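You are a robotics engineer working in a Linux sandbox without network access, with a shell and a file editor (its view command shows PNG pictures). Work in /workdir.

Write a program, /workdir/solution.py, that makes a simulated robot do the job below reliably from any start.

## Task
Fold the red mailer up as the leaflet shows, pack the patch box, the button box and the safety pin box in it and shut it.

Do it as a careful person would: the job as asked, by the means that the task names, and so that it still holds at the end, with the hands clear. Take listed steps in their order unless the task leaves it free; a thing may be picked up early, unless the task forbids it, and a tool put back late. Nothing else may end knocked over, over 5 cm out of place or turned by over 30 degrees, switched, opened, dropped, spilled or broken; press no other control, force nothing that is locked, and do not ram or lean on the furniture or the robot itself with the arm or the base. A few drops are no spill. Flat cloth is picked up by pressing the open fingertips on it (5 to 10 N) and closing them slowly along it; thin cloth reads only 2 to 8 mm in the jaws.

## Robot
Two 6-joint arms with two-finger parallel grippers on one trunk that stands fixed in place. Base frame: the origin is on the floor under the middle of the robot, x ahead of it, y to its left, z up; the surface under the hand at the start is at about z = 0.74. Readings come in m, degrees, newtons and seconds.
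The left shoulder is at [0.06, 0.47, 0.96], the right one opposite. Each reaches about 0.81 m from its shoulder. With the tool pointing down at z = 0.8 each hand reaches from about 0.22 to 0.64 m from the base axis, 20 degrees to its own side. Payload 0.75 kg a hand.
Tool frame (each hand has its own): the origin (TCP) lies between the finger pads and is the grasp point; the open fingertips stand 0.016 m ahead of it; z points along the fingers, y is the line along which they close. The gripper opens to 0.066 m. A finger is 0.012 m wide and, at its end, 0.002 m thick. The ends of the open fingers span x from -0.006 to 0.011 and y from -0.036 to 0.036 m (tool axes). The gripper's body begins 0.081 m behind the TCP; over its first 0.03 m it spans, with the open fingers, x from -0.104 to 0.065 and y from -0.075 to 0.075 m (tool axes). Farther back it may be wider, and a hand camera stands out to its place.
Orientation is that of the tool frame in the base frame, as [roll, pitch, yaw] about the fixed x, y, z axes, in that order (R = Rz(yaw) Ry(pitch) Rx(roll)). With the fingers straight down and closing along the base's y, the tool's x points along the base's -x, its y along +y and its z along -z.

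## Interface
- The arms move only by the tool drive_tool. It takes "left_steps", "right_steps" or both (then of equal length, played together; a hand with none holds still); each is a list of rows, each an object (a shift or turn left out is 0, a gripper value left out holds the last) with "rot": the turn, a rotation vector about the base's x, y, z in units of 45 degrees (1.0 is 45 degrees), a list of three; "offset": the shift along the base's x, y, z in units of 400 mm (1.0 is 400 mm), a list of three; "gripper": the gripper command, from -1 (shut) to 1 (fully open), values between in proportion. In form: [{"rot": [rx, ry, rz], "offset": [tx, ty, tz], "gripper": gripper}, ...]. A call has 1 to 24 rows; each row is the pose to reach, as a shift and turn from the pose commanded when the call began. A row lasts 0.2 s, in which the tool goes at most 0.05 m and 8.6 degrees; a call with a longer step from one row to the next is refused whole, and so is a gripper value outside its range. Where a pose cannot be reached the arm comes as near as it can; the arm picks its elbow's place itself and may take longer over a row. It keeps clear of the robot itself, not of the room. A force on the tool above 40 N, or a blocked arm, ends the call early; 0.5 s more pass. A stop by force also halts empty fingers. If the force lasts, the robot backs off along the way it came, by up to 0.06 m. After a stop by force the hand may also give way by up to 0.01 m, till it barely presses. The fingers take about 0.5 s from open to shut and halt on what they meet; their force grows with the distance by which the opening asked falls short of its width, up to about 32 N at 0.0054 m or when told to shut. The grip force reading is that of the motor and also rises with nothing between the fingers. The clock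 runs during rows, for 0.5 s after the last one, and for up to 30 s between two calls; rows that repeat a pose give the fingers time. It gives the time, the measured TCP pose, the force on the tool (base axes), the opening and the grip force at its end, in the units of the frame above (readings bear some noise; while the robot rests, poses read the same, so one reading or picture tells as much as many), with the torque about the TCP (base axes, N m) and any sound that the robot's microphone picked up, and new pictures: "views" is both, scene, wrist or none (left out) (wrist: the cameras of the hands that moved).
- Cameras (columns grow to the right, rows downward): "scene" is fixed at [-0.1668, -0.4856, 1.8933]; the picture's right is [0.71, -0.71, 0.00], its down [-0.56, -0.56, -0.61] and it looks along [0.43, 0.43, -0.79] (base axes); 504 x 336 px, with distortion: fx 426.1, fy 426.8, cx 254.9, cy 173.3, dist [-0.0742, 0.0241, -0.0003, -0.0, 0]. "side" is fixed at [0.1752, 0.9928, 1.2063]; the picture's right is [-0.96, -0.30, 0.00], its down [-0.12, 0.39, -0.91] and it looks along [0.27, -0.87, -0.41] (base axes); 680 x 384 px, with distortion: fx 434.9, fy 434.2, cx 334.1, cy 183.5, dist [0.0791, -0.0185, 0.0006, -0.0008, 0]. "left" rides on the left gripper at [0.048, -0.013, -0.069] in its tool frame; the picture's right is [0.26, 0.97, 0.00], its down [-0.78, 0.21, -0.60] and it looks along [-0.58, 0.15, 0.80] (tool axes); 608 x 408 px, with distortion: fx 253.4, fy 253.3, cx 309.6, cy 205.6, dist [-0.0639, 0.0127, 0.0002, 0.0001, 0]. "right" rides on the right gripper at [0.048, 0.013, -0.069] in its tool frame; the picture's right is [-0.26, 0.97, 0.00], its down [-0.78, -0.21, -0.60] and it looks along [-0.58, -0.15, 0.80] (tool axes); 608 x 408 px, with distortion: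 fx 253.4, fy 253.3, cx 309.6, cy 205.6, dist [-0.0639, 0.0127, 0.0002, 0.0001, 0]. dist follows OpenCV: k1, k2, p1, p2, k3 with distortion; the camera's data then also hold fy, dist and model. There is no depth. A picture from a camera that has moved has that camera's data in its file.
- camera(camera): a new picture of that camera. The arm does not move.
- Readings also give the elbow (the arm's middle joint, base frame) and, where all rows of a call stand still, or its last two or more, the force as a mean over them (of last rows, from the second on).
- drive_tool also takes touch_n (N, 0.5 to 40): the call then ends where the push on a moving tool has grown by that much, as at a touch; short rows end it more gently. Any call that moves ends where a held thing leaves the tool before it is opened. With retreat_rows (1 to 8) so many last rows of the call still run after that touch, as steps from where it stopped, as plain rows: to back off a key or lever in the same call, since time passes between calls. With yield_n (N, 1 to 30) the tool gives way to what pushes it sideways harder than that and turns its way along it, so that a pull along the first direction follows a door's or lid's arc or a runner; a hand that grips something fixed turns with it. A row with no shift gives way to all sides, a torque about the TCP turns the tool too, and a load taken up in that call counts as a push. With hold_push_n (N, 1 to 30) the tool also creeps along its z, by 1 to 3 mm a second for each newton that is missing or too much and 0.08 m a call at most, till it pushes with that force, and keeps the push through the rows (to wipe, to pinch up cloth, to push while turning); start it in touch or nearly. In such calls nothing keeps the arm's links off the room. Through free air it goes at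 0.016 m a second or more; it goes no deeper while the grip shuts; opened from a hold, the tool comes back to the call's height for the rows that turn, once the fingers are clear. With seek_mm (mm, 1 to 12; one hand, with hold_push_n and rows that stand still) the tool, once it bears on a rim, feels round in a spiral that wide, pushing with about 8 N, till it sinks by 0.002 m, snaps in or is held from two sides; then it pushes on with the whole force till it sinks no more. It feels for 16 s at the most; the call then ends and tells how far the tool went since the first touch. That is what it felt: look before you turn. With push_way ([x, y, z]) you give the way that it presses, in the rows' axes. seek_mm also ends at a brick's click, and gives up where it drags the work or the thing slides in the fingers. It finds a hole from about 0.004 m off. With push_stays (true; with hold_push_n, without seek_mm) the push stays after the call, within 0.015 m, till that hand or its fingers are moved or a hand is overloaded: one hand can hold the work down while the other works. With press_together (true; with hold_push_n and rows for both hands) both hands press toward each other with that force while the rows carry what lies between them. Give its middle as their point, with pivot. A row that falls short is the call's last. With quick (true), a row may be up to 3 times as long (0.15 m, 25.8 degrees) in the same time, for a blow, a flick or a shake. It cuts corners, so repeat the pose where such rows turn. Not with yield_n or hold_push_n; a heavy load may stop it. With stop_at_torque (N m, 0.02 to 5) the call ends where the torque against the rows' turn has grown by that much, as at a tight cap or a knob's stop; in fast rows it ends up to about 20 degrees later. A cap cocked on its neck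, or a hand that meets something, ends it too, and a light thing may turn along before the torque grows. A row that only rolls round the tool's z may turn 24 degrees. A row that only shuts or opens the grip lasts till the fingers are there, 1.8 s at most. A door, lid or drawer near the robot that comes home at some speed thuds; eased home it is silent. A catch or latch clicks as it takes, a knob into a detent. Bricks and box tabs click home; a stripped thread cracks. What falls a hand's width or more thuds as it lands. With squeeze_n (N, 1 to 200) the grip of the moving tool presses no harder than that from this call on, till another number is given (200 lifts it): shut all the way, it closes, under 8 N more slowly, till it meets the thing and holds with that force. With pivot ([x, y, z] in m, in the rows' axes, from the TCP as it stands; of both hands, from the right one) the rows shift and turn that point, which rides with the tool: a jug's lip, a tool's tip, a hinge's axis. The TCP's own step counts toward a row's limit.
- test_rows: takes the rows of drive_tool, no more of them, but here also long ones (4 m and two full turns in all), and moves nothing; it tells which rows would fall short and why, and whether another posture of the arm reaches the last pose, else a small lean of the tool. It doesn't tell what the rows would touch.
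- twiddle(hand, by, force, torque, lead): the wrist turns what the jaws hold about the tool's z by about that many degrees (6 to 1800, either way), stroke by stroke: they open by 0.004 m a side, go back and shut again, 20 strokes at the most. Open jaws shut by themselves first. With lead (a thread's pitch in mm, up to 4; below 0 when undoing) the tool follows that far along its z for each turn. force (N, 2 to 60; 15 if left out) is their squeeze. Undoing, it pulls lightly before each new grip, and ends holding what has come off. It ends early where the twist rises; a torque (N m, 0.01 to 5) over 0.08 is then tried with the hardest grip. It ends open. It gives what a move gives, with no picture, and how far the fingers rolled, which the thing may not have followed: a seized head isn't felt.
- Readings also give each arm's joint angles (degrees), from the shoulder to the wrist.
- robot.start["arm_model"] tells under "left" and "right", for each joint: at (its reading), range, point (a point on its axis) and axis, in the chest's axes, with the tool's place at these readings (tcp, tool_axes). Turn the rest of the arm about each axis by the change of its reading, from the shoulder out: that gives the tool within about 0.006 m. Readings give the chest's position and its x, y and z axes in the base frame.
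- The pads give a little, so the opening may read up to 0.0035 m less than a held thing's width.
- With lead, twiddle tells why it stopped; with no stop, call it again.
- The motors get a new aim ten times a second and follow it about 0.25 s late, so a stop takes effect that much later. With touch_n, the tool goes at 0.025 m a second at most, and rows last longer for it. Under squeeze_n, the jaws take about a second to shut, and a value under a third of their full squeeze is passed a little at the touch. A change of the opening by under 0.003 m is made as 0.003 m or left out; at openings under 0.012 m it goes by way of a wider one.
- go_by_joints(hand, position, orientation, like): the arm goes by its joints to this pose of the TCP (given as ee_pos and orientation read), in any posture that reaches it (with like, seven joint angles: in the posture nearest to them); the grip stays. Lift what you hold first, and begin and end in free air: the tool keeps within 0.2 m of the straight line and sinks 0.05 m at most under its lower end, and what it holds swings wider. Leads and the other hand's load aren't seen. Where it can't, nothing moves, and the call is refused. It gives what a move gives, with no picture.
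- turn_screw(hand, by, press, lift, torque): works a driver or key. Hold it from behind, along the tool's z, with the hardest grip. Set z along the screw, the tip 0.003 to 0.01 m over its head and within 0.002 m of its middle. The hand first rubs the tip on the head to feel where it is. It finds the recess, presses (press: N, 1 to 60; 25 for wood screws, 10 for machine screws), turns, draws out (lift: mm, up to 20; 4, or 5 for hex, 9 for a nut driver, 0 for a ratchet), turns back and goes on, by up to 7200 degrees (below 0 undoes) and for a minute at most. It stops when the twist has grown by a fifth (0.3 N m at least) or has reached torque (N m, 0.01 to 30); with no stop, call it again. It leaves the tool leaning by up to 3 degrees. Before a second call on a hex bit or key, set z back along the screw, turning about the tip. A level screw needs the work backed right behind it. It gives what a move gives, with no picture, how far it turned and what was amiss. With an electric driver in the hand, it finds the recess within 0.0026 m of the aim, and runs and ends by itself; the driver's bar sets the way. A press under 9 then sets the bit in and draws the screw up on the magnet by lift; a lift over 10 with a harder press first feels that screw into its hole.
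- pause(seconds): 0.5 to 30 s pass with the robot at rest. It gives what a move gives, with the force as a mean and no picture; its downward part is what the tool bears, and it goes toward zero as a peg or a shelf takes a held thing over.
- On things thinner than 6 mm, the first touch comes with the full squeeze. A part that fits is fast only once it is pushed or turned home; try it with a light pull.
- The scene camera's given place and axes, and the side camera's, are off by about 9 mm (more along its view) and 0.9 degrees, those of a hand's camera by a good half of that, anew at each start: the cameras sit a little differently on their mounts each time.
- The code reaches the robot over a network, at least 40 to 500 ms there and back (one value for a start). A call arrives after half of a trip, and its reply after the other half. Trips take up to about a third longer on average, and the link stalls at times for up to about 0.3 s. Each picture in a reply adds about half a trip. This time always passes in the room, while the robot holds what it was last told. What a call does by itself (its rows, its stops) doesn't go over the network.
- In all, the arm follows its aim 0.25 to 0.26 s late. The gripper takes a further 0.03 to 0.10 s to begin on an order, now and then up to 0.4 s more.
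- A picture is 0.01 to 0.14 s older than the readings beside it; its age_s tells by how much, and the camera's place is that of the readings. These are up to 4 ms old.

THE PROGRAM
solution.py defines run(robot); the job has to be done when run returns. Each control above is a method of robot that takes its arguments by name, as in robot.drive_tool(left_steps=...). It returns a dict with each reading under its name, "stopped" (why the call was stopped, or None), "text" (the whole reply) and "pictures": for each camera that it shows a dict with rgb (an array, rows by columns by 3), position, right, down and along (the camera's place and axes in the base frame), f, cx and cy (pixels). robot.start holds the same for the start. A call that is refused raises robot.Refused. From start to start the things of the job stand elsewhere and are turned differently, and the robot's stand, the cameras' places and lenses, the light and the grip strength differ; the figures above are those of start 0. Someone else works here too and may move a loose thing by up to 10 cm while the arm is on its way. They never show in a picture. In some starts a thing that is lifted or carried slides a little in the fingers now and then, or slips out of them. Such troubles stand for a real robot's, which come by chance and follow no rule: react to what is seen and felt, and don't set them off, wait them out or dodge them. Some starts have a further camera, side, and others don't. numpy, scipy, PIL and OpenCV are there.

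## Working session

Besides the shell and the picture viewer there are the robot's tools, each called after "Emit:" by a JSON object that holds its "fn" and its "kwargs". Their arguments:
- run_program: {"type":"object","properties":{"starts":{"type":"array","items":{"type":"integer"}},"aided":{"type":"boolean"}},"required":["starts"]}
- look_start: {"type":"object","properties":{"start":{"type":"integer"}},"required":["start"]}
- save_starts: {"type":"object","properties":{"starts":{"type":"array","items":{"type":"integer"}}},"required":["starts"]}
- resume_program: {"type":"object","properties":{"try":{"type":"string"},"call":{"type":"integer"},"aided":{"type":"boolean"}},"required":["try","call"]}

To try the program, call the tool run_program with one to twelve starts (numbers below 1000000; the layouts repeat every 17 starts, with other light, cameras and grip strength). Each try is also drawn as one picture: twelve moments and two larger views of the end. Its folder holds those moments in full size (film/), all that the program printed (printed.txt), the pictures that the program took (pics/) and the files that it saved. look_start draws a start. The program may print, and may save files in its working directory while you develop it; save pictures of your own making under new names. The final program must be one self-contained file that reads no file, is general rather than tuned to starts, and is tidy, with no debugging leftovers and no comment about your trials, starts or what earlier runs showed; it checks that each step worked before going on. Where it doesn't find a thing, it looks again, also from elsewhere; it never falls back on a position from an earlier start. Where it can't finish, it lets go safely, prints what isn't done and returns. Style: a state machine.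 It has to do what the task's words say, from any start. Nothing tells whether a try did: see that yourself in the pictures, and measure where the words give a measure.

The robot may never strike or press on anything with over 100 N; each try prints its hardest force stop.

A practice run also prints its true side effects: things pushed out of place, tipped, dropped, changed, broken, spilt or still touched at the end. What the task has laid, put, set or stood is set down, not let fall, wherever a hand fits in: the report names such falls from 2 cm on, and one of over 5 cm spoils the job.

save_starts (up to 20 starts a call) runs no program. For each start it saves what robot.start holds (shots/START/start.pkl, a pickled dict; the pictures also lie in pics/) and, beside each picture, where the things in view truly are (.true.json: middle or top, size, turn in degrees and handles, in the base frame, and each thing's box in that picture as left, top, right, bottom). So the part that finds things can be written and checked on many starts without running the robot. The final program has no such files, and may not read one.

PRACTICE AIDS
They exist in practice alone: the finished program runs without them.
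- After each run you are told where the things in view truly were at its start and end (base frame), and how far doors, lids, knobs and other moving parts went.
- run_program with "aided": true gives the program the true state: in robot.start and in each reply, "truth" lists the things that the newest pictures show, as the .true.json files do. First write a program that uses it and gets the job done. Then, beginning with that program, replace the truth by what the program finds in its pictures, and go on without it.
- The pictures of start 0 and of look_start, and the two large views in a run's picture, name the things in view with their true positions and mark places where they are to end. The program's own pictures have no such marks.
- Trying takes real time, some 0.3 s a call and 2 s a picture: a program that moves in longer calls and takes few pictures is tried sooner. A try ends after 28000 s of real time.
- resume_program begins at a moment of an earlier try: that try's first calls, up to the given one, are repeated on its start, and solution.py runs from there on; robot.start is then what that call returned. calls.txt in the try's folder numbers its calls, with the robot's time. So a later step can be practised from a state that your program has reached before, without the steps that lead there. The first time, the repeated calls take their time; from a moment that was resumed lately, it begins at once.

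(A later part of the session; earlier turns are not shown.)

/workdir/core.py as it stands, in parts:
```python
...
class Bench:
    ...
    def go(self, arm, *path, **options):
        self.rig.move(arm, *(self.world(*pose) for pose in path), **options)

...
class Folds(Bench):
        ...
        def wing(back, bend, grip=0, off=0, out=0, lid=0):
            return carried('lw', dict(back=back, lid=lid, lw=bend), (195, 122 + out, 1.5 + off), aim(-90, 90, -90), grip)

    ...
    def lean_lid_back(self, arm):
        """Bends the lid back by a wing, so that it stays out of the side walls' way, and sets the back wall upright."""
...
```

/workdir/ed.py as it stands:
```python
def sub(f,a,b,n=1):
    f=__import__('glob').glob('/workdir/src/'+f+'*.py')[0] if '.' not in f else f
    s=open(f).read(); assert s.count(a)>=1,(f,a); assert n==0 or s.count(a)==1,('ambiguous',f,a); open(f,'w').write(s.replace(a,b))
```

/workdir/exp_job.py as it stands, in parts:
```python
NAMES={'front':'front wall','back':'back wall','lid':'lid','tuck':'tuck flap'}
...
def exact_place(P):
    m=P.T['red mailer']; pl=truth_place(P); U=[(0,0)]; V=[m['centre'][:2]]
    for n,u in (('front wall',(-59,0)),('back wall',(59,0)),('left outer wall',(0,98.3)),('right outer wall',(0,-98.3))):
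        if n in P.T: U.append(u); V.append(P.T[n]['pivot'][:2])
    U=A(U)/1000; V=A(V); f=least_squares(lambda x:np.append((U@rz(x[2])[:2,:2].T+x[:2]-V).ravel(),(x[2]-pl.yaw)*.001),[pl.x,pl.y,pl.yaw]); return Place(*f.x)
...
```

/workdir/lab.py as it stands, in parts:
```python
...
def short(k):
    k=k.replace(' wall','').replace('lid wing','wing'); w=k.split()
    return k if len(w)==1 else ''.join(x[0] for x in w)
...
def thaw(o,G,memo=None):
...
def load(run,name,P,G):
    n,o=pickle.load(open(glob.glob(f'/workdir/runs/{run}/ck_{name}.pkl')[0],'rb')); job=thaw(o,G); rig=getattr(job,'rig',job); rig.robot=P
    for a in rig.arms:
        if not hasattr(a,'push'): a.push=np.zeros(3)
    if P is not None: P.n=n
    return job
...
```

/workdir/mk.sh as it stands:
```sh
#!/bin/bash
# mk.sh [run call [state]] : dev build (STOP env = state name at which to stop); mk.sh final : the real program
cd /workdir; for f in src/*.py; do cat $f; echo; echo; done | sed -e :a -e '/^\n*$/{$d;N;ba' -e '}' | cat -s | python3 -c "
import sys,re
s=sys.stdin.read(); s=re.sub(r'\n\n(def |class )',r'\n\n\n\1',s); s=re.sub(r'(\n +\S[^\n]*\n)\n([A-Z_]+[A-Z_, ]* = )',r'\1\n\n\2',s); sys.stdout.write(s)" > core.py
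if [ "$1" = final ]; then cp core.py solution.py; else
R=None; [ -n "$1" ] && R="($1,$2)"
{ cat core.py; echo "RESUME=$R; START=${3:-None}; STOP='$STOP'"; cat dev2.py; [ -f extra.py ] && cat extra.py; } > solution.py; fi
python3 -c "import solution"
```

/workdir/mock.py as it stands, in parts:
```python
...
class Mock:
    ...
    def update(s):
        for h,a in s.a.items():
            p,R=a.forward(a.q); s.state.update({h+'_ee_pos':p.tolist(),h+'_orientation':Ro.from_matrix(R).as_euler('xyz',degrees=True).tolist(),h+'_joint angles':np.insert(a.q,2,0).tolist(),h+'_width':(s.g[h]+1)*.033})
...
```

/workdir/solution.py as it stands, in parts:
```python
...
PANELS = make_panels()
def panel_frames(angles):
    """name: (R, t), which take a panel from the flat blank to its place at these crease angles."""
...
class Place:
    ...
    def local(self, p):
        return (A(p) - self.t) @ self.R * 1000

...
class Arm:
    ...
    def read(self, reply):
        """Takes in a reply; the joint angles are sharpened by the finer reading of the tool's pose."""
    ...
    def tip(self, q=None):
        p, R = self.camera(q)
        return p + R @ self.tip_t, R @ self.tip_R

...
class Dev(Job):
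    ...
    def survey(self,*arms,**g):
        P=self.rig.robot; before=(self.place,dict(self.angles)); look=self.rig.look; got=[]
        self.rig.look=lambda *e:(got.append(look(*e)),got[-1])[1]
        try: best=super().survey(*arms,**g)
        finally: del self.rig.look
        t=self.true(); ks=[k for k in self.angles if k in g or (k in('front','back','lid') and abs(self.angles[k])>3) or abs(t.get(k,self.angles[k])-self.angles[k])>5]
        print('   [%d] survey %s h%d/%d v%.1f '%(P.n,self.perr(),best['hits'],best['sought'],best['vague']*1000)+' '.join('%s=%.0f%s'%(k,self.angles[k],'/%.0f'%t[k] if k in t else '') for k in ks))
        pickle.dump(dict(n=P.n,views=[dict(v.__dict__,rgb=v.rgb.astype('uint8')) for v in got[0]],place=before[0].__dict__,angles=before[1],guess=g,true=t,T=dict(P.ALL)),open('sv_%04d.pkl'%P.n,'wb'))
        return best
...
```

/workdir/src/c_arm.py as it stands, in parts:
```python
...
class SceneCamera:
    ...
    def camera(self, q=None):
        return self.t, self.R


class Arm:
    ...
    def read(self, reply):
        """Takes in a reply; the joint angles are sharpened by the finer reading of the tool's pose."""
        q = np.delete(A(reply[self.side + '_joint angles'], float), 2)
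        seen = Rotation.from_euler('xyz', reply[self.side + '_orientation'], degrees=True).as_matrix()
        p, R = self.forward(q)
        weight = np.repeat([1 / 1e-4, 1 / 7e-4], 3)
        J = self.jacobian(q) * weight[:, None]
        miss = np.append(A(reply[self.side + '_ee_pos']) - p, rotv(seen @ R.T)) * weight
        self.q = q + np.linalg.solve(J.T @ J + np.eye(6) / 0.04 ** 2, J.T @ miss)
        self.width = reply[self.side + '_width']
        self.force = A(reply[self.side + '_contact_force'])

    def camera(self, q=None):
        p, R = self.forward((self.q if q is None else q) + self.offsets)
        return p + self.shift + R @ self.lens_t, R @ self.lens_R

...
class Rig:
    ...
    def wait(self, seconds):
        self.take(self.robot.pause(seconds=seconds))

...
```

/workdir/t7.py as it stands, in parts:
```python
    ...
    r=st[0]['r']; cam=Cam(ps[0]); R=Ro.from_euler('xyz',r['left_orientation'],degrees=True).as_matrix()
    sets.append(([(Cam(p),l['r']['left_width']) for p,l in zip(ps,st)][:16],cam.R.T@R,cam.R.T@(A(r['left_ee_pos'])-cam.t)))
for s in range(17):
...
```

```bash
cd /workdir && cat dry.py mock.py lab.py ed.py | head -230
```

```text
"dry.py start [x y yaw] : the whole job on the kinematic mock"
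import sys,pickle,numpy as np,lab,lib0,mock,chk,core
from core import *
lab.DRY=True
def free_map(s):
    S=pickle.load(open(f'shots/{s}/start.pkl','rb')); T=lib0.truth(s); m=T['red mailer']; pl=Place(*m['centre'][:2],m['yaw']+90); V={k:View(p) for k,p in S['pictures'].items()}; p0=find_blank([V['scene'],V['left'],V['right']]); free=np.zeros(GRID.shape[:2],bool)
    for k in ('left','scene'):
        f=fit_blank(V[k],p0); V[k].R=pl.R@f['R'].T; V[k].t=pl.t-V[k].R@f['t']; free|=bare_table(V[k])
    # fill the table rectangle on the near right, which the start pictures show badly
    G=GRID; free|=(G[...,0]>pl.x-.148)&(G[...,0]<.6)&(G[...,1]>pl.y-.648)&(G[...,1]<.1)
    return free|under_mailer(pl.local(np.dstack([GRID,GRID[...,0]*0]))/1000,margin=.008)
class Dry(Job):
    station_given=None; start=0
    def take_sights(self,counts):
        for a in self.rig.arms: self.rest(a)
        if self.place is None:
            T=lib0.truth(self.start); m=T['red mailer']; self.place=Place(*m['centre'][:2],m['yaw']+90); self.free=free_map(self.start)
            for b in self.cartons: b.centre,b.yaw=A(T[b.name]['centre']),T[b.name]['yaw']
        n=[]
        for arm,c in zip(self.rig.arms,counts):
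            ps=[self.gaze(arm,self.place.at(20,arm.s*50,0),*w) for w in SIGHTS[:c]]; n.append(sum(p is not None for p in ps))
            for p in ps:
                if p: self.rig.jump(arm,p)
            self.rest(arm)
        if n!=list(counts): print('   sights',n)
        return True
    def survey(self,*arms,**g): self.angles.update({k:v[0] for k,v in g.items()})
    def pinches(self,*a): return True
    def choose_station(self):
        st=self.station_given or super().choose_station(); print('   station',st.x,st.y,st.yaw); return st
    def attempt(self,name,step,args):
        if self.loud: print(name)
        mock.Mock.tag=name; self.rig.clicks=9; ok=super().attempt(name,step,args)
        if 'aside' in name: print('   ',name,args[0].centre*1000,round(wrap(args[0].yaw,180)),ok)
        return ok
    loud=True
    def look_inside(self,b): super().look_inside(b); return True
Rig.look=lambda s,*e:[View(s.robot.start['pictures']['scene'])]*len(e)
Carton.fit=lambda s,v,c,y,far=0,held=False:not held; Carton.find=lambda s,*a:True
core.bare_table=lambda v:False
def make(s,station=None):
    P=lab.Proxy(mock.Mock(s)); J=Dry(P); J.start=s; J.station_given=station; mock.Mock.job=J; return J
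if __name__=='__main__':
    a=sys.argv; J=make(int(a[1]),Place(*map(float,a[2:5])) if len(a)>4 else None); J.work(); print('sim time %.0f calls %d'%(J.rig.robot._r.time,J.rig.robot.n))
    pickle.dump(mock.Mock.low,open('v/low.pkl','wb'))
"kinematic stand-in for offline path checks (no physics, no pictures); prints tight spots per call"
import pickle, numpy as np, core, lib0, chk, cv2
from scipy.spatial.transform import Rotation as Ro
class Mock:
    class Refused(Exception): pass
    job=None; quiet=False; shots=[]; low=[]; tag=''
    def __init__(s,start=0,rig=None):
        s.start=pickle.load(open(f'/workdir/shots/{start}/start.pkl','rb')); s.start['truth']=list(lib0.truth(start).values())
        s.a={h:core.Arm(h,s.start) for h in ('left','right')}; s.state={k:v for k,v in s.start.items() if k not in('arm_model',)}; s.g={'left':1,'right':1}; s.time=0; s.said=None
        if rig:
            for a in rig.arms: s.a[a.side].command=a.command; s.a[a.side].q=a.q.copy(); s.g[a.side]=a.grip/.033-1
            s.update()
    def update(s):
        for h,a in s.a.items():
            p,R=a.forward(a.q); s.state.update({h+'_ee_pos':p.tolist(),h+'_orientation':Ro.from_matrix(R).as_euler('xyz',degrees=True).tolist(),h+'_joint angles':np.insert(a.q,2,0).tolist(),h+'_width':(s.g[h]+1)*.033})
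    def now(s): return [a.q.copy() for a in s.a.values()],[(g+1)*.033 for g in s.g.values()]
    def check(s,trace,tag):
        j=Mock.job
        if j is None or Mock.quiet or j.place is None: return
        for qs,ws in trace[::3] if 'right' in Mock.tag else []:
            P=np.vstack(list(chk.cloud(j.rig.arms[1],qs[1],ws[1]).values())); Mock.low.append((Mock.tag,P[P[:,2]<.77]))
        worst={}
        for qs,ws in trace[::-1][::4]:
            for k,v in chk.state(j.rig.arms,qs,ws,j.place,j.angles).items(): worst[k]=min(v,worst.get(k,1e9))
        mv=[h for i,h in enumerate('LR') if np.ptp([t[0][i] for t in trace],axis=0).max()>.5]
        out=[f'{k}={v:.0f}' for k,v in worst.items() if (k[0] in mv or k=='hands') and (v<((8 if tag=='jump' else -1) if '.f' in k else 8) if ':' in k else v<(25 if k=='hands' else 12))]
        for i,h in enumerate('LR'):
            Q=np.array([t[0][i] for t in trace])
            if np.ptp(Q,axis=0).max()>.5:
                if Q[:,1].max()>64: out.append(f'{h}.q2={Q[:,1].max():.0f}')
                if abs(Q[:,4]).min()<15: out.append(f'{h}.q6={abs(Q[:,4]).min():.0f}')
                if abs(Q[:,5]).max()>160: out.append(f'{h}.q7={abs(Q[:,5]).max():.0f}')
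                if abs(Q[:,3]).max()>120: out.append(f'{h}.q5={abs(Q[:,3]).max():.0f}')
        if out and out!=s.said: print('      ~',tag,' '.join(out))
        s.said=out
    def snap(s):
        j=Mock.job; Mock.shots.append(chk.draw(j.rig.arms,*s.now(),j.place,j.angles)); S=Mock.shots+[Mock.shots[0]*0]*(len(Mock.shots)%1); cv2.imwrite('/workdir/v/a.png',np.vstack(S))
    def drive_tool(s,**kw):
        c0={h:a.command for h,a in s.a.items()}; trace=[s.now()]; n=len(kw.get('left_steps') or kw.get('right_steps')); s.time+=n*.2+.8
        for i in range(n):
            for h,a in s.a.items():
                if not kw.get(h+'_steps'): continue
                p0,R0=c0[h]; row=kw[h+'_steps'][i]
                a.command=(p0+np.array(row['offset'])*.4,core.rotm(np.array(row['rot'])*np.pi/4)@R0); q=a.inverse(*a.command,a.q); s.g[h]=row['gripper']
                if q is None or np.any(q<a.limits[:,0]) or np.any(q>a.limits[:,1]): print('MOCK: out of reach',h,q); continue
                if abs(q-a.q).max()>25: print('MOCK: jump',h,a.q,q)
                G=a.loads(q); q=q+core.SAG_PER_LOAD*G; pl=core.PLAY+core.PLAY_PER_LOAD*abs(G); a.q=np.clip(a.q,q-pl,q+pl)
            trace.append(s.now())
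        s.check(trace,'drive'); s.update(); return dict(s.state)
    def go_by_joints(s,hand,position,orientation,like=None):
        a=s.a[hand]; a.command=(np.array(position),Ro.from_euler('xyz',orientation,degrees=True).as_matrix()); q=a.inverse(*a.command,np.delete(np.array(like),2)); q0=a.q; trace=[]; s.time+=3
        G=a.loads(q); q=q+core.SAG_PER_LOAD*G; pl=core.PLAY+core.PLAY_PER_LOAD*abs(G); q=np.clip(q0,q-pl,q+pl)
        for t in np.linspace(0,1,31): a.q=q0+(q-q0)*t; trace.append(s.now())
        s.check(trace,'jump'); s.update(); return dict(s.state)
    def camera(s,camera): return dict(s.state)
    def pause(s,seconds): return dict(s.state)
"dev harness: logging robot proxy, truth, checkpoints"
import pickle, contextlib, glob, time, traceback, numpy as np
np.set_printoptions(precision=1,suppress=True,linewidth=170)
DRY=False
class Proxy:
    def __init__(s,robot,n0=0):
        s._r=robot; s.start=robot.start; s.Refused=robot.Refused; s.n=n0; s.log=[]; s.T={}; s.ALL={}; s.time=0; s.note('start',{},robot.start)
    def note(s,name,kw,r):
        if r.get('truth'): s.T={t['name'].replace('red mailer ',''):t for t in r['truth']}; s.ALL.update(s.T)
        s.time=r.get('time_s',s.time)
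        s.log.append(dict(n=s.n,name=name,kw=kw,r={k:v for k,v in r.items() if k!='pictures'}))
        if r.get('stopped'): print('   [%d] stopped:'%s.n,r['stopped'][:140])
        for l in r.get('text','').split('\n'):
            if 'short by' in l or 'sound' in l or 'heard' in l: print('   [%d]'%s.n,l[:200])
    def __getattr__(s,name):
        if name.startswith('_'): raise AttributeError(name)
        def f(**kw):
            s.n+=1; r=getattr(s._r,name)(**kw); s.note(name,kw,r); return r
        return f
    def angles(s,tag=''):
        m=s.T.get('red mailer',{})
        print('[%d]'%s.n,tag,m.get('centre'),m.get('yaw',-90)+90,m.get('tilt'),{short(k):v['now'] for k,v in s.T.items() if abs(v.get('now',0))>0.9})
def short(k):
    k=k.replace(' wall','').replace('lid wing','wing'); w=k.split()
    return k if len(w)==1 else ''.join(x[0] for x in w)
def save(job,name):
    rig=getattr(job,'rig',job); r=rig.robot; rig.robot=None
    import copy
    pickle.dump((r.n,freeze(job)),open(f'ck_{name}.pkl','wb')); rig.robot=r; print('CHECKPOINT',name,'call',r.n)
def freeze(o,memo=None):
    memo={} if memo is None else memo
    if id(o) in memo: return memo[id(o)]
    if type(o).__name__=='function': return {'__fn':o.__name__}
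    if isinstance(o,dict): return {k:freeze(v,memo) for k,v in o.items()}
    if isinstance(o,(list,tuple)): return type(o)(freeze(v,memo) for v in o)
    if hasattr(o,'__dict__') and not callable(o):
        d=memo[id(o)]={'__cls':type(o).__name__}; d.update({k:freeze(v,memo) for k,v in o.__dict__.items()}); return d
    return o
def thaw(o,G,memo=None):
    memo={} if memo is None else memo
    if id(o) in memo: return memo[id(o)]
    if isinstance(o,dict):
        if '__fn' in o: return G[o['__fn']]
        if '__cls' in o:
            x=memo[id(o)]=object.__new__(G[o['__cls']]); x.__dict__.update({k:thaw(v,G,memo) for k,v in o.items() if k!='__cls'}); return x
        return {k:thaw(v,G,memo) for k,v in o.items()}
    if isinstance(o,(list,tuple)): return type(o)(thaw(v,G,memo) for v in o)
    return o
def load(run,name,P,G):
    n,o=pickle.load(open(glob.glob(f'/workdir/runs/{run}/ck_{name}.pkl')[0],'rb')); job=thaw(o,G); rig=getattr(job,'rig',job); rig.robot=P
    for a in rig.arms:
        if not hasattr(a,'push'): a.push=np.zeros(3)
    if P is not None: P.n=n
    return job
def main(robot,body):
    with open('out.txt','w',buffering=1) as f, contextlib.redirect_stdout(f):
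        P=Proxy(robot); t=time.time()
        try: body(P)
        except Exception: traceback.print_exc(file=f)
        finally: pickle.dump(P.log,open('log.pkl','wb')); print('real time %.0f s'%(time.time()-t))
def save2(job,n,i):
    if DRY: return
    r=job.rig.robot; job.rig.robot=None
    try: pickle.dump((i,freeze(job)),open('ck_%04d.pkl'%n,'wb'))
    finally: job.rig.robot=r
def load2(run,n,P,G):
    i,o=pickle.load(open(glob.glob('/workdir/runs/%03d_*/ck_%04d.pkl'%(run,n))[0],'rb')); job=thaw(o,G); job.rig.robot=P; P.n=n
    return job,i
def sub(f,a,b,n=1):
    f=__import__('glob').glob('/workdir/src/'+f+'*.py')[0] if '.' not in f else f
    s=open(f).read(); assert s.count(a)>=1,(f,a); assert n==0 or s.count(a)==1,('ambiguous',f,a); open(f,'w').write(s.replace(a,b))
```

```bash
cd /workdir && STOP='shift the tray' ./mk.sh
```

```text
(no output)
```

Emit:
{"fn": "run_program", "kwargs": {"starts": [0], "aided": true}}

```text
start 0: the program ran to its end; ended at 467 s after 269 calls; force stops 0; side effects: none; picture: runs/043_start0/film.png
truly, at the start (base frame, m): red mailer middle [0.361, 0.286, 0.741], turned -74.0 degrees; patch box middle [0.398, -0.048, 0.748], turned -84.0 degrees; red mailer inside top [0.365, 0.287, 0.743], turned -74.0 degrees; button box middle [0.298, -0.054, 0.748], turned -105.0 degrees; safety pin box middle [0.476, -0.035, 0.748], turned -108.0 degrees; red mailer front wall middle [0.27, 0.26, 0.741], turned to 0.0 degrees (shut 90.0, open 0.0); red mailer right front ear middle [0.304, 0.143, 0.741], turned to -0.0 degrees (shut 90.0, open 0.0); red mailer right outer wall middle [0.398, 0.156, 0.741], turned to -0.0 degrees (shut 90.0, open 0.0); red mailer back wall middle [0.453, 0.312,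 0.741], turned to -0.0 degrees (shut 90.0, open 0.0); red mailer right inner wall middle [0.42, 0.08, 0.741], turned to 0.0 degrees (shut 90.0, open 0.0); red mailer right wall top middle [0.409, 0.118, 0.741], turned to 0.0 degrees (shut 90.0, open 0.0); red mailer left front ear middle [0.237, 0.377, 0.741], turned to -0.0 degrees (shut 90.0, open 0.0); red mailer right back ear middle [0.485, 0.195, 0.741], turned to 0.0 degrees (shut 90.0, open 0.0); red mailer left outer wall middle [0.324, 0.416, 0.741], turned to -0.0 degrees (shut 90.0, open 0.0); red mailer left back ear middle [0.418, 0.428, 0.741], turned to 0.0 degrees (shut 90.0, open 0.0); red mailer left wall top middle [0.313, 0.454, 0.741], turned to 0.0 degrees (shut 90.0, open 0.0)
truly, at the end (base frame, m): red mailer middle [0.435, 0.165, 0.741], turned -62.0 degrees; patch box middle [0.547, -0.304, 0.748], turned 0.0 degrees; red mailer inside top [0.438, 0.167, 0.743], turned -62.0 degrees; button box middle [0.548, -0.222, 0.748], turned 0.0 degrees; safety pin box middle [0.456, -0.331, 0.748], turned 1.0 degrees; red mailer left lid wing middle [0.462, 0.309, 0.867], turned to -2.5 degrees (shut 90.0, open 0.0); red mailer left inner wall middle [0.333, 0.353, 0.743], turned to 0.8 degrees (shut 90.0, open 0.0); red mailer left front ear middle [0.319, 0.24, 0.776], turned to -10.9 degrees (shut 90.0, open 0.0); red mailer left wall top middle [0.352, 0.318, 0.742], turned to 0.8 degrees (shut 90.0, open 0.0); red mailer left back ear middle [0.438, 0.304, 0.775], turned to -5.7 degrees (shut 90.0, open 0.0); red mailer tuck flap middle [0.538, 0.221, 0.954], turned to 0.1 degrees (shut 90.0, open 0.0); red mailer left outer wall middle [0.371, 0.283, 0.742], turned to 0.0 degrees (shut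 90.0, open 0.0); red mailer lid middle [0.516, 0.209, 0.868], turned to -2.9 degrees (shut 90.0, open 0.0); red mailer front wall middle [0.381, 0.136, 0.778], turned to 87.0 degrees (shut 90.0, open 0.0); red mailer back wall middle [0.494, 0.197, 0.777], turned to 76.6 degrees (shut 90.0, open 0.0); tea towel middle [0.402, 0.701, 0.76], its own corners [[0.445, 0.688, 0.741], [0.481, 0.808, 0.742], [0.404, 0.788, 0.742], [0.287, 0.644, 0.741]], 24% lying open
truly, parts that move: red mailer front wall turns from 90 (shut) to 0 (open) degrees: 0 at the start, 0 to 147.5 on the way, 87 at the end; red mailer right front ear turns from 90 (shut) to 0 (open) degrees: -0 at the start, -26.1 to 1.2 on the way, -10.9 at the end; red mailer right outer wall turns from 90 (shut) to 0 (open) degrees: -0 at the start, -1.6 to 1.3 on the way, 0 at the end; red mailer back wall turns from 90 (shut) to 0 (open) degrees: -0 at the start, -0 to 77.2 on the way, 76.6 at the end; red mailer right inner wall turns from 90 (shut) to 0 (open) degrees: 0 at the start, 0 to 3.7 on the way, 0.1 at the end; red mailer right wall top turns from 90 (shut) to 0 (open) degrees: 0 at the start, -0.6 to 3.2 on the way, -0.1 at the end; red mailer left front ear turns from 90 (shut) to 0 (open) degrees: -0 at the start, -26.1 to 0.4 on the way, -10.9 at the end; red mailer right back ear turns from 90 (shut) to 0 (open) degrees: 0 at the start, -17.3 to 0.5 on the way, -5.7 at the end
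```

```bash
cd /workdir && cat runs/043*/out.txt
```

```text
[0] t=0 #0 find the blank
   sights [2, 7, 5] fingers [6, 5] miss 1.50 (0.361 0.286 16) err 2.4 1.9 0.0 [ 0.  -0.1  0.1 -0.6 -0.7  0.2] [-0.7 -0.   0.   2.4 -0.5  1.4]
[47] t=65 #1 find the boxes
    pat (0.403 -0.046 -84) err [5. 2. 0. 0.]; but (0.302 -0.053 75) err [ 4.  1.  0. -0.]; saf (0.477 -0.036 72) err [ 1. -1.  0.  0.]
[59] t=77 #2 set the button box aside
   [66] width 45.1
   [70] width 45.1
    pat (0.403 -0.046 -84) err [5. 2. 0. 0.]; but (0.550 -0.220 0) err [ 2.  2. -0.  0.]; saf (0.477 -0.036 72) err [ 1. -1.  0.  0.]
[79] t=112 #3 set the patch box aside
   [89] width 50.8
   [93] width 50.8
    pat (0.549 -0.302 -0) err [ 2.  2.  0. -0.]; but (0.550 -0.220 0) err [ 2.  2. -0.  0.]; saf (0.477 -0.036 72) err [ 1. -1.  0.  0.]
[102] t=149 #4 set the safety pin box aside
   [116] width 38.9
   [120] width 38.9
    pat (0.549 -0.302 -0) err [ 2.  2.  0. -0.]; but (0.550 -0.220 0) err [ 2.  2. -0.  0.]; saf (0.459 -0.330 1) err [ 3.  1. -0. -0.]
[126] t=190 #5 slide the blank
   [131] survey (0.361 0.286 16) err 2.5 1.3 -0.1 h426/592 v1.0 
   [141] survey (0.438 0.172 27) err 2.9 0.0 -0.0 h523/660 v0.9 
   [146] survey (0.438 0.172 27) err 2.9 0.5 -0.1 h430/598 v1.0 
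   [155] survey (0.440 0.166 27) err 3.1 0.1 0.0 h506/660 v0.9 
[155] t=232 #6 measure the blank
   sights [4, 11, 13] fingers [10, 13] miss 0.46 (0.440 0.166 27) err 2.1 -0.3 -0.1 [ 0.3  0.1 -0.1 -0.6 -0.7  0.3] [-0.9 -0.1  0.1  2.5 -0.3  1.3]
[199] t=290 #7 lift the wing
   [210] survey (0.440 0.166 27) err 2.9 -0.2 -0.1 h371/445 v0.9 
   [214] width 62.5
   [216] width 61.2
[219] t=332 #8 fold the back wall
   [226] width 2.0
   [238] survey (0.429 0.162 30) err 2.0 -0.1 -0.2 h436/639 v0.9 back=78/77 lid=-5/-3 lbe=-12/-6 rbe=-12/-6
[238] t=393 #9 lift the front edge
   [242] survey (0.429 0.162 30) err 1.8 -1.1 -0.3 h384/519 v1.1 back=78/77 lid=-4/-3 lbe=-12/-6 rbe=-12/-6
   [246] width 61.6
   [248] width 60.3
[251] t=423 #10 fold the front wall
   [257] width 7.7
   [265] survey (0.435 0.164 28) err 2.5 -0.7 -0.1 h625/838 v1.0 front=87/87 back=78/77 lid=-4/-3 lbe=-12/-6 rbe=-12/-6
Gave up: dev stop. Not done: shift the tray, fold the left front ear, fold the left back ear, fold the right front ear, fold the right back ear, lean the lid back, right the front wall, lift the right edge, raise the right wall, roll the right wall, lock the right wall, lift the left edge, raise the left wall, roll the left wall, lock the left wall, pack the patch box, stow the patch box, pack the button box, stow the button box, pack the safety pin box, stow the safety pin box, fold the tuck flap, fold the right wing, fold the left wing, shut the lid.
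real time 575 s
```

View /workdir/runs/043_start0/film.png

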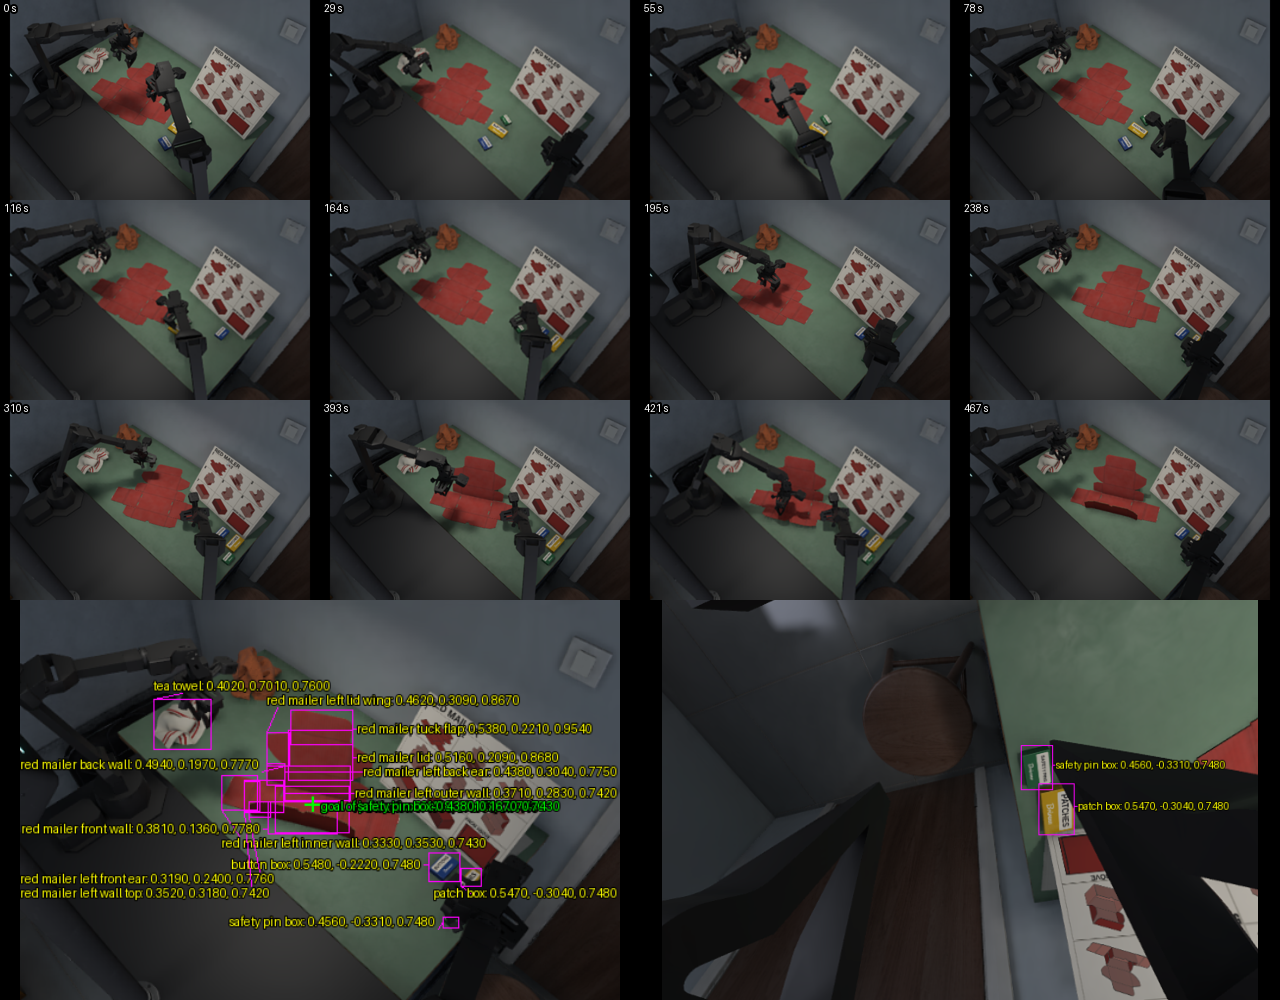

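```bash
cd /workdir && cat > lg.py <<'E'
"lg.py run a b : calls a..b of a run with truth angles"
import sys,pickle,glob,numpy as np,lab
L=pickle.load(open(glob.glob('/workdir/runs/%03d_*/log.pkl'%int(sys.argv[1]))[0],'rb')); a,b=int(sys.argv[2]),int(sys.argv[3])
for e in L:
    if a<=e['n']<=b:
        r=e['r']; kw=e['kw']; h='left' if 'left_steps' in kw or kw.get('hand')=='left' else 'right' if 'right_steps' in kw or kw.get('hand')=='right' else None
        s='%d %s t=%s'%(e['n'],e['name'][:5],r.get('time_s'))
        if h: s+=' %s%s'%(h[0],len(kw.get(h+'_steps',[])) or '')
        for k in ('left','right'):
            if k+'_width' in r and (h in (k,None) or len(sys.argv)>4): s+=' %s w%.1f F%s'%(k[0].upper(),r[k+'_width']*1e3,np.round(r[k+'_contact_force']).astype(int))
        T={t['name'].replace('red mailer ',''):t for t in r.get('truth') or []}
        if 'red mailer' in T: m=T['red mailer']; s+=' @%s %s t%s'%(np.round(np.array(m['centre'])*1e3).astype(int),m['yaw']+90,m['tilt'])
        s+=' '+' '.join('%s=%.0f'%(lab.short(k),v['now']) for k,v in T.items() if abs(v.get('now',0))>1.5)
        print(s, r.get('stopped') or '')
E
python3 lg.py 43 214 266
```

```text
214 drive t=318.1 l6 L w62.5 F[-4  4 15] @[439 166 742] 27.0 t0  
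215 drive t=322.3 l17 L w61.2 F[-8  4 18] @[439 166 742] 27.0 t0 lw=38 
216 pause t=326.0 L w61.2 F[-9  3 19] R w66.0 F[ 2  3 19] @[439 166 742] 27.0 t0 lw=38 
217 drive t=327.9 l6 L w56.1 F[0 0 6] @[439 166 742] 27.0 t0 lw=20 
218 drive t=329.9 l6 L w66.0 F[ 0  0 -2] @[440 166 742] 27.0 t0 lw=18 
219 drive t=331.8 l6 L w66.0 F[ 5 -2 -2] @[440 166 742] 27.0 t0 lw=18 
220 drive t=335.0 l12 L w66.0 F[ 0  0 -2] @[440 166 742] 27.0 t0  
221 go_by t=338.4 l L w66.0 F[ 1 -1  0] @[440 166 742] 27.0 t0 lw=18 
222 drive t=340.1 l5 L w66.0 F[-3  0  2] @[440 166 742] 27.0 t0 lw=18 
223 drive t=341.5 l3 L w66.0 F[2 0 1] @[440 166 742] 27.0 t0 lw=18 
224 drive t=342.9 l3 L w66.0 F[-1  0  1] @[440 166 742] 27.0 t0 lw=18 
225 drive t=345.0 l7 L w66.0 F[-2  0  2] @[440 166 742] 27.0 t0 lw=18 
226 drive t=349.6 l11 L w2.0 F[ 0 -2  2] @[439 166 742] 27.0 t0 lw=34 
227 drive t=354.1 l19 L w1.8 F[1 2 1] @[434 165 742] 29.0 t0 lw=8 lid=8 
228 drive t=358.6 l18 L w2.4 F[-8  7 10] @[436 165 741] 28.0 t0 lw=-18 rbe=-8 lbe=-8 
229 pause t=368.4 L w2.2 F[-4  4  6] R w66.0 F[ 1  1 22] @[436 165 741] 28.0 t0 lw=-20 rbe=-17 lbe=-17 
230 drive t=373.9 l23 L w2.2 F[-2  3  4] @[429 162 744] 30.0 t1 lbe=-6 rbe=-6 lid=-17 back=68 
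231 pause t=378.6 L w2.2 F[0 3 3] R w65.1 F[ 1  0 22] @[429 162 744] 30.0 t1 lw=-2 lbe=-6 rbe=-6 lid=-17 back=68 
232 drive t=380.9 l8 L w1.8 F[-5  3  3] @[429 162 743] 30.0 t1 lw=-3 lbe=-6 rbe=-6 lid=-3 
233 drive t=383.5 l6 L w29.7 F[ 2  0 -3] @[429 162 742] 30.0 t0 lw=-3 rbe=-6 lbe=-6 
234 drive t=388.4 l21 L w29.7 F[ 1  0 -3] @[429 162 742] 30.0 t0 rbe=-6 lw=-3 
235 go_by t=391.7 l L w29.7 F[-2  2 -1] @[429 162 742] 30.0 t0 rbe=-6 lw=-3 back=77 
236 pause t=392.9 L w29.7 F[-2  3  0] R w65.1 F[ 1  0 22] @[429 162 742] 30.0 t0 rbe=-6 lw=-3 back=77 
237 camer t=None @[429 162 742] 30.0 t0 rbe=-6 lw=-3 back=77 
238 camer t=None @[429 162 742] 30.0 t0 rbe=-6 lw=-3 back=77 
239 drive t=396.9 l8 L w63.6 F[-3  2  1] @[429 162 742] 30.0 t0 rbe=-6 back=77 
240 pause t=398.2 L w63.6 F[-2  2  1] R w65.1 F[ 0  0 22] @[429 162 742] 30.0 t0 rbe=-6 back=77 
241 camer t=None @[429 162 742] 30.0 t0 rbe=-6 back=77 
242 camer t=None @[429 162 742] 30.0 t0 rbe=-6 back=77 
243 drive t=401.1 l7 L w63.6 F[0 0 1] @[429 162 742] 30.0 t0 rbe=-6 back=77 
244 drive t=402.5 l3 L w63.6 F[0 0 1] @[429 162 742] 30.0 t0 rbe=-6 back=77 
245 drive t=404.4 l6 L w63.6 F[ 2 -1 22] @[429 162 742] 30.0 t0 rbe=-6 back=77 
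246 drive t=406.4 l6 L w61.6 F[-6  2 16] @[429 162 742] 30.0 t0 rbe=-6 back=77 
247 drive t=409.9 l14 L w60.3 F[-5  1 16] @[429 162 742] 30.0 t0 front=34 rbe=-6 back=77 lbe=-6 
248 pause t=417.7 L w60.3 F[-6  2 17] R w65.3 F[ 2  3 22] @[429 162 742] 30.0 t0 front=34 rbe=-6 back=77 lbe=-6 
249 drive t=419.4 l5 L w54.6 F[ 1 -4  4] @[430 162 742] 30.0 t0 front=18 rbe=-6 back=77 
250 drive t=421.3 l6 L w65.6 F[ 0  0 -2] @[430 162 742] 30.0 t0 front=16 rbe=-6 back=77 lbe=-6 
251 drive t=423.1 l5 L w65.6 F[ 3 -3 -2] @[430 162 742] 30.0 t0 front=16 rbe=-6 back=77 
252 drive t=426.1 l11 L w65.6 F[-1  4  2] @[430 162 742] 30.0 t0 front=16 rbe=-6 back=77 
253 drive t=427.4 l3 L w65.6 F[-1  4  1] @[430 162 742] 30.0 t0 front=16 rbe=-6 back=77 
254 drive t=428.7 l3 L w65.6 F[-2  5  2] @[430 162 742] 30.0 t0 front=16 rbe=-6 back=77 
255 drive t=430.1 l3 L w65.6 F[ 1 -4 -2] @[430 162 742] 30.0 t0 front=16 rbe=-6 back=77 
256 drive t=432.4 l8 L w65.6 F[ 2 -4 -2] @[430 162 742] 30.0 t0 front=16 rbe=-6 back=77 lid=-3 
257 drive t=435.4 l11 L w7.7 F[ 3 -4 -1] @[431 162 760] 29.0 t5 ri=4 front=31 rt=3 ro=-2 rbe=-6 back=77 lid=-3 
258 drive t=438.4 l11 L w2.2 F[-4  3  0] @[429 161 755] 30.0 t4 ri=2 front=82 rt=2 rbe=-6 back=77 lid=-3 
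259 drive t=442.1 l15 L w29.3 F[-15   7  18] @[435 164 741] 28.0 t0 front=142 back=77 rfe=-8 rbe=-6 lid=-3 lfe=-8 lbe=-6 
260 pause t=450.9 L w29.5 F[-9  5 10] R w66.0 F[ 0 -2 23] @[435 164 741] 28.0 t0 front=148 back=77 rfe=-26 rbe=-6 lid=-3 lfe=-26 lbe=-6 
261 drive t=454.6 l15 L w29.7 F[-1  0 -2] @[435 164 742] 28.0 t0 front=87 rfe=-11 rbe=-6 lfe=-11 back=77 lid=-3 
262 drive t=457.2 l9 L w35.6 F[ 2 -3  0] @[435 164 742] 28.0 t0 rfe=-11 rbe=-6 lfe=-11 front=87 back=77 lw=-2 
263 pause t=458.4 L w35.6 F[ 2 -3 -1] R w66.0 F[-1 -1 24] @[435 164 742] 28.0 t0 rfe=-11 rbe=-6 lfe=-11 front=87 back=77 lw=-2 
264 camer t=None @[435 164 742] 28.0 t0 rfe=-11 rbe=-6 lfe=-11 front=87 back=77 lw=-2 
265 camer t=None @[435 164 742] 28.0 t0 rfe=-11 rbe=-6 lfe=-11 front=87 back=77 lw=-2 
266 drive t=462.4 r10 R w66.0 F[-1 -1 -2] @[435 165 741] 28.0 t0 rfe=-11 rbe=-6 lfe=-11 front=87 back=77 lid=-3 
```

```bash
cd /workdir && cat > pin.py <<'E'
"pin.py run ck side panel a b : tip pose in the true frame of a panel, calls a..b"
import sys,pickle,glob,numpy as np,lab
from solution import *
run,ck,side,panel,a,b=sys.argv[1:7]; d=glob.glob('/workdir/runs/%03d_*'%int(run))[0]
import solution
i,o=pickle.load(open(glob.glob('/workdir/runs/%03d_*/ck_%04d.pkl'%tuple(map(int,ck.split(':') if ':' in ck else (run,ck))))[0],'rb')); J=lab.thaw(o,vars(solution)); arm=getattr(J,side); ALL={}
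for e in pickle.load(open(d+'/log.pkl','rb')):
    r=e['r']; T={t['name'].replace('red mailer ',''):t for t in r.get('truth') or []}; ALL.update(T)
    if int(a)<=e['n']<=int(b) and 'left_width' in r:
        arm.read(r); p,R=arm.tip(); pl=exact_place(T) if 'red mailer' in T else J.place; ang={k:ALL[n]['now'] for k,n in NAMES.items() if n in ALL}
        Rp,tp=panel_frames(ang)[panel]; loc=(pl.local(p)-tp*1000)@Rp; Rl=Rp.T@pl.R.T@R
        chain=[]; k=panel
        while k!='base': chain.append('%s=%.0f%s'%(k,ang.get(k,0),'' if NAMES[k] in T else '?')); k=PANELS[k][0]
        print(e['n'],'mailer',pl.local(p).round(),'panel',loc.round(),'z',Rl[:,2].round(2).tolist(),'y',Rl[:,1].round(2).tolist(),*chain,'w%.1f'%(arm.width*1e3))
E
python3 pin.py 43 219 left lw 225 234; grep -n "def lid_back" -A25 exp_job.py | head -60; grep -n "def " exp_job.py
```

```text
225 mailer [198. 118.  35.] panel [198. 126.  24.] z [-0.0, -0.98, -0.21] y [0.0, 0.21, -0.98] lw=18 lid=0 back=-0 w66.0
226 mailer [198. 114.  21.] panel [198. 120.   3.] z [-0.01, -1.0, -0.02] y [0.01, 0.02, -1.0] lw=34 lid=-0 back=0 w2.0
227 mailer [ 75. 119. 137.] panel [ 96. 138. 138.] z [0.12, -0.99, 0.11] y [0.97, 0.09, -0.21] lw=8 lid=8 back=0? w1.8
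228 mailer [-53. 118.  76.] panel [-40.  85. 107.] z [-0.23, -0.78, -0.58] y [0.45, -0.61, 0.65] lw=-18 lid=8? back=0? w2.4
229 mailer [-54. 118.  75.] panel [-42.  82. 106.] z [-0.23, -0.76, -0.61] y [0.44, -0.64, 0.63] lw=-20 lid=8? back=0? w2.2
230 mailer [128. 117. 123.] panel [200. 117.   3.] z [-0.01, -1.0, 0.0] y [-0.04, -0.0, -1.0] lw=-2 lid=-17 back=68 w2.2
231 mailer [128. 117. 123.] panel [200. 117.   3.] z [-0.02, -1.0, 0.0] y [-0.04, 0.0, -1.0] lw=-2 lid=-17 back=68 w2.2
232 mailer [ 96. 117. 136.] panel [197. 116.  21.] z [-0.02, -1.0, -0.0] y [0.16, -0.0, -0.99] lw=-3 lid=-3 back=68? w1.8
233 mailer [ 99. 177. 136.] panel [198. 176.  21.] z [-0.02, -1.0, 0.0] y [0.16, -0.01, -0.99] lw=-3 lid=-3? back=68? w29.7
234 mailer [-98. 134. 198.] panel [173. 124. 225.] z [-0.71, -0.7, -0.02] y [-0.59, 0.62, -0.52] lw=-3 lid=-3? back=68? w29.7
127:def lid_back(J,arm):
128-    rig=J.rig; s=-arm.sign; w='lr'[s<0]+'w'
129-    def at(b,l,g=0,out=0,wa=0):
130-        R=rot(EZ,-15*s)@aim(-90*s,90,-90*s)
131-        return carried(J,w,(J.place.at(195,s*(122+out),1.5),J.place.R@R,g),back=b,lid=l,**{w:wa})
132-    def show(tag,**k): J.truth('   %s %s %s'%(tag,J.where(arm),J.place.R.T@arm.force),'scene',**k)
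133-    rig.move({arm:[at(76,6,.05,60),at(76,6,.05),at(76,6)]}); show('pinch')
134-    rig.move({arm:[at(84,-15),at(88,-30),at(90,-45)]},step=.008); show('bent',back=90,lid=-45); rig.robot.pause(seconds=4)
135-    rig.move({arm:[at(90,-30),at(89,-17),at(89,-17,.04),at(89,-17,.04,60)]},step=.01); show('free',back=88,lid=-14)
136-def pinch_wall(J,arm,X=-25,z=50,force=12):
137-    rig=J.rig; s=-arm.sign
138-    def at(z,g,N=0): return J.pose((X,s*95,z),0,0,180,g,push=(0,0,-N))
139-    rig.go(arm,*at(130,.04)); rig.go(arm,*at(z,.04)); rig.move({arm:[at(z,0),at(z,0),at(z,0,force)]}); print('hold',J.where(arm),arm.force,arm.width)
140-def home(J,arm,X=-25):
141-    rig=J.rig; s=-arm.sign
142-    def at(z,N=0): return J.pose((X,s*93,z),0,0,-90*s,0,push=(0,0,-N))
143-    rig.move({arm:[at(110),at(84)]}); rig.move({arm:[at(76),at(75,22)]},step=.004); J.truth('   home %s %s'%(J.where(arm),arm.force)); rig.move({arm:[at(76),at(110)]},step=.01); J.truth('','scene')
144-def top_hold(J,arm,X=-10,force=12,tilt=62):
145-    rig=J.rig; s=-arm.sign
146-    def at(up,N=0,out=0): return J.pose((X,s*(96.3-4.9*cosd(tilt)+out),76+4.9*sind(tilt)+up),-90*s,tilt,0,OPEN,push=(0,0,-N))
147-    rig.move({arm:[at(25,out=50),at(8)]}); rig.settle(arm); rig.move({arm:[at(0),at(0,force)]},step=.004); print('hold',J.where(arm),arm.force)
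148-def top_unhold(J,arm):
149-    p,R=arm.goal; s=-arm.sign; J.rig.move({arm:[(p,R,None),(p+EZ*.01,R,None),(p+J.place.R@A([0,s*.09,.04]),R,None)]})
150-def tuck_fold(J,arm,lid=-13,peak=112):
151-    rig=J.rig; s=-arm.sign
152-    def at(l,t,g=0,out=0): return carried(J,'tuck',J.pose((283,s*(64+out),1.5),-90*s,90,90*s,g),back=89,lid=l,tuck=t)
5:    def __init__(self,rig):
9:    def pose(self,point,az,tilt,roll=0,grip=0.0,lower=False,push=(0,0,0)):
13:    def where(self,arm,lower=False):
16:    def truth(self,tag='',cam=None,place=False,**expect):
28:    def snap(self):
30:def exact_place(P):
35:def drag(J,arm,pt,goal,az=90,grip=.045,tilt=0,depth=7):
41:def hold(J,arm,pt,az,tilt,roll=0,force=20,jump=True,grip=OPEN,up=60):
45:def unhold(J,arm,up=60):
47:def on(panel,point,**angles):
49:def pry(J,arm,panel,edge,out,holder,roll,angle=45,F=8,tilt=10,g=OPEN,hinge=None):
52:    def at(gap,Z,a=0,F=0,N=0):
55:    def show(tag): J.truth('   %s %s %s'%(tag,J.where(arm,True),J.place.R.T@arm.force))
60:def lever(J,arm,panel,edge,out,roll,lean=0,angle=36,N=15,S=16,wait=4,gap=3):
62:    def at(gap,up=0,a=0,N=0,grip=OPEN):
65:    def show(tag): J.truth('   %s %s %s w=%.1f'%(tag,J.where(arm,True),J.place.R.T@arm.force,arm.width*1000))
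71:def carried(J,panel,pose,**angles):
75:def flipped(arm,pose):
77:def stand_on(J,arm,Y,X=-15,force=18):
79:    def at(z,N=0): return J.pose((X,Y,z),0,0,180,OPEN,push=(0,0,-N))
81:def ear(J,arm,wall,peak=156,wait=5):
83:    def at(a,back=0,up=0):
86:    def show(tag,**k): J.truth('   %s %s %s'%(tag,J.where(arm),J.place.R.T@arm.force),arm.side,**k)
92:def side_wall(J,arm,X=-10,lean=18,stage=0):
94:    def show(tag,cam='scene',**k): J.truth('   %s %s %s w=%.1f'%(tag,J.where(arm),J.place.R.T@arm.force,arm.width*1000),cam,**k)
95:    def jaws(p,tilt,g,end):
99:    def pinch(a,b,g=0,off=0,r=52): return jaws(on(i,(X,s*(178.2+r),1.5+off),**{o:a,i:b}),90-a-b,g,0)
110:    def roll(a,psi,tilt):
121:def nudge(J,arm,wall):
123:    def at(X,back=0):
127:def lid_back(J,arm):
129:    def at(b,l,g=0,out=0,wa=0):
132:    def show(tag,**k): J.truth('   %s %s %s'%(tag,J.where(arm),J.place.R.T@arm.force),'scene',**k)
136:def pinch_wall(J,arm,X=-25,z=50,force=12):
138:    def at(z,g,N=0): return J.pose((X,s*95,z),0,0,180,g,push=(0,0,-N))
140:def home(J,arm,X=-25):
142:    def at(z,N=0): return J.pose((X,s*93,z),0,0,-90*s,0,push=(0,0,-N))
144:def top_hold(J,arm,X=-10,force=12,tilt=62):
146:    def at(up,N=0,out=0): return J.pose((X,s*(96.3-4.9*cosd(tilt)+out),76+4.9*sind(tilt)+up),-90*s,tilt,0,OPEN,push=(0,0,-N))
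148:def top_unhold(J,arm):
150:def tuck_fold(J,arm,lid=-13,peak=112):
152:    def at(l,t,g=0,out=0): return carried(J,'tuck',J.pose((283,s*(64+out),1.5),-90*s,90,90*s,g),back=89,lid=l,tuck=t)
153:    def show(tag,**k): J.truth('   %s %s %s w=%.1f'%(tag,J.where(arm),J.place.R.T@arm.force,arm.width*1000),'scene',**k)
157:def wing(J,arm,lid=-13,peak=160,wait=2):
159:    def at(l,a,margin=None,out=0):
164:    def show(tag,**k): J.truth('   %s %s %s w=%.1f'%(tag,J.where(arm),J.place.R.T@arm.force,arm.width*1000),'scene',**k)
170:def shut(J,arm,lid=-1,Y=30):
172:    def jaws(l,t,r,a,gap=None,tilt=None,push=(0,0,0),up=0):
177:    def show(tag,**k): J.truth('   %s %s %s w=%.1f'%(tag,J.where(arm),J.place.R.T@arm.force,arm.width*1000),'scene',**k)
```

```bash
cd /workdir
python3 - <<'E'
from ed import sub
sub('e_',"""        self.go(arm, wing(140, -14), wing(120, -5), wing(100, 0, lid=-8), wing(93, 0, lid=-25), wing(92, 0, lid=-45))
        self.rig.wait(4)
        self.go(arm, wing(95, 0, lid=-30), wing(96, 0, lid=-20), wing(90, 0, lid=-15), step=0.012)
        self.go(arm, wing(90, 0, 30, lid=-15), wing(90, 0, 30, out=60, lid=-15))
        now.update(back=85, lid=-13, lw=0, lbe=-12, rbe=-12)
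""","""        self.go(arm, wing(140, -14), wing(120, -5), wing(105, 0), wing(93, 0), step=0.015)
        self.go(arm, wing(93, 0, 40), wing(93, 0, 40, out=60))
        now.update(back=85, lid=5, lw=0, lbe=-8, rbe=-8)
""")
sub('e_',"back=(85, 70, 100), lid=(-13, 2, -28))","back=(85, 70, 100), lid=(5, -10, 20))")
E
./mk.sh 43 219
```

```text
(no output)
```

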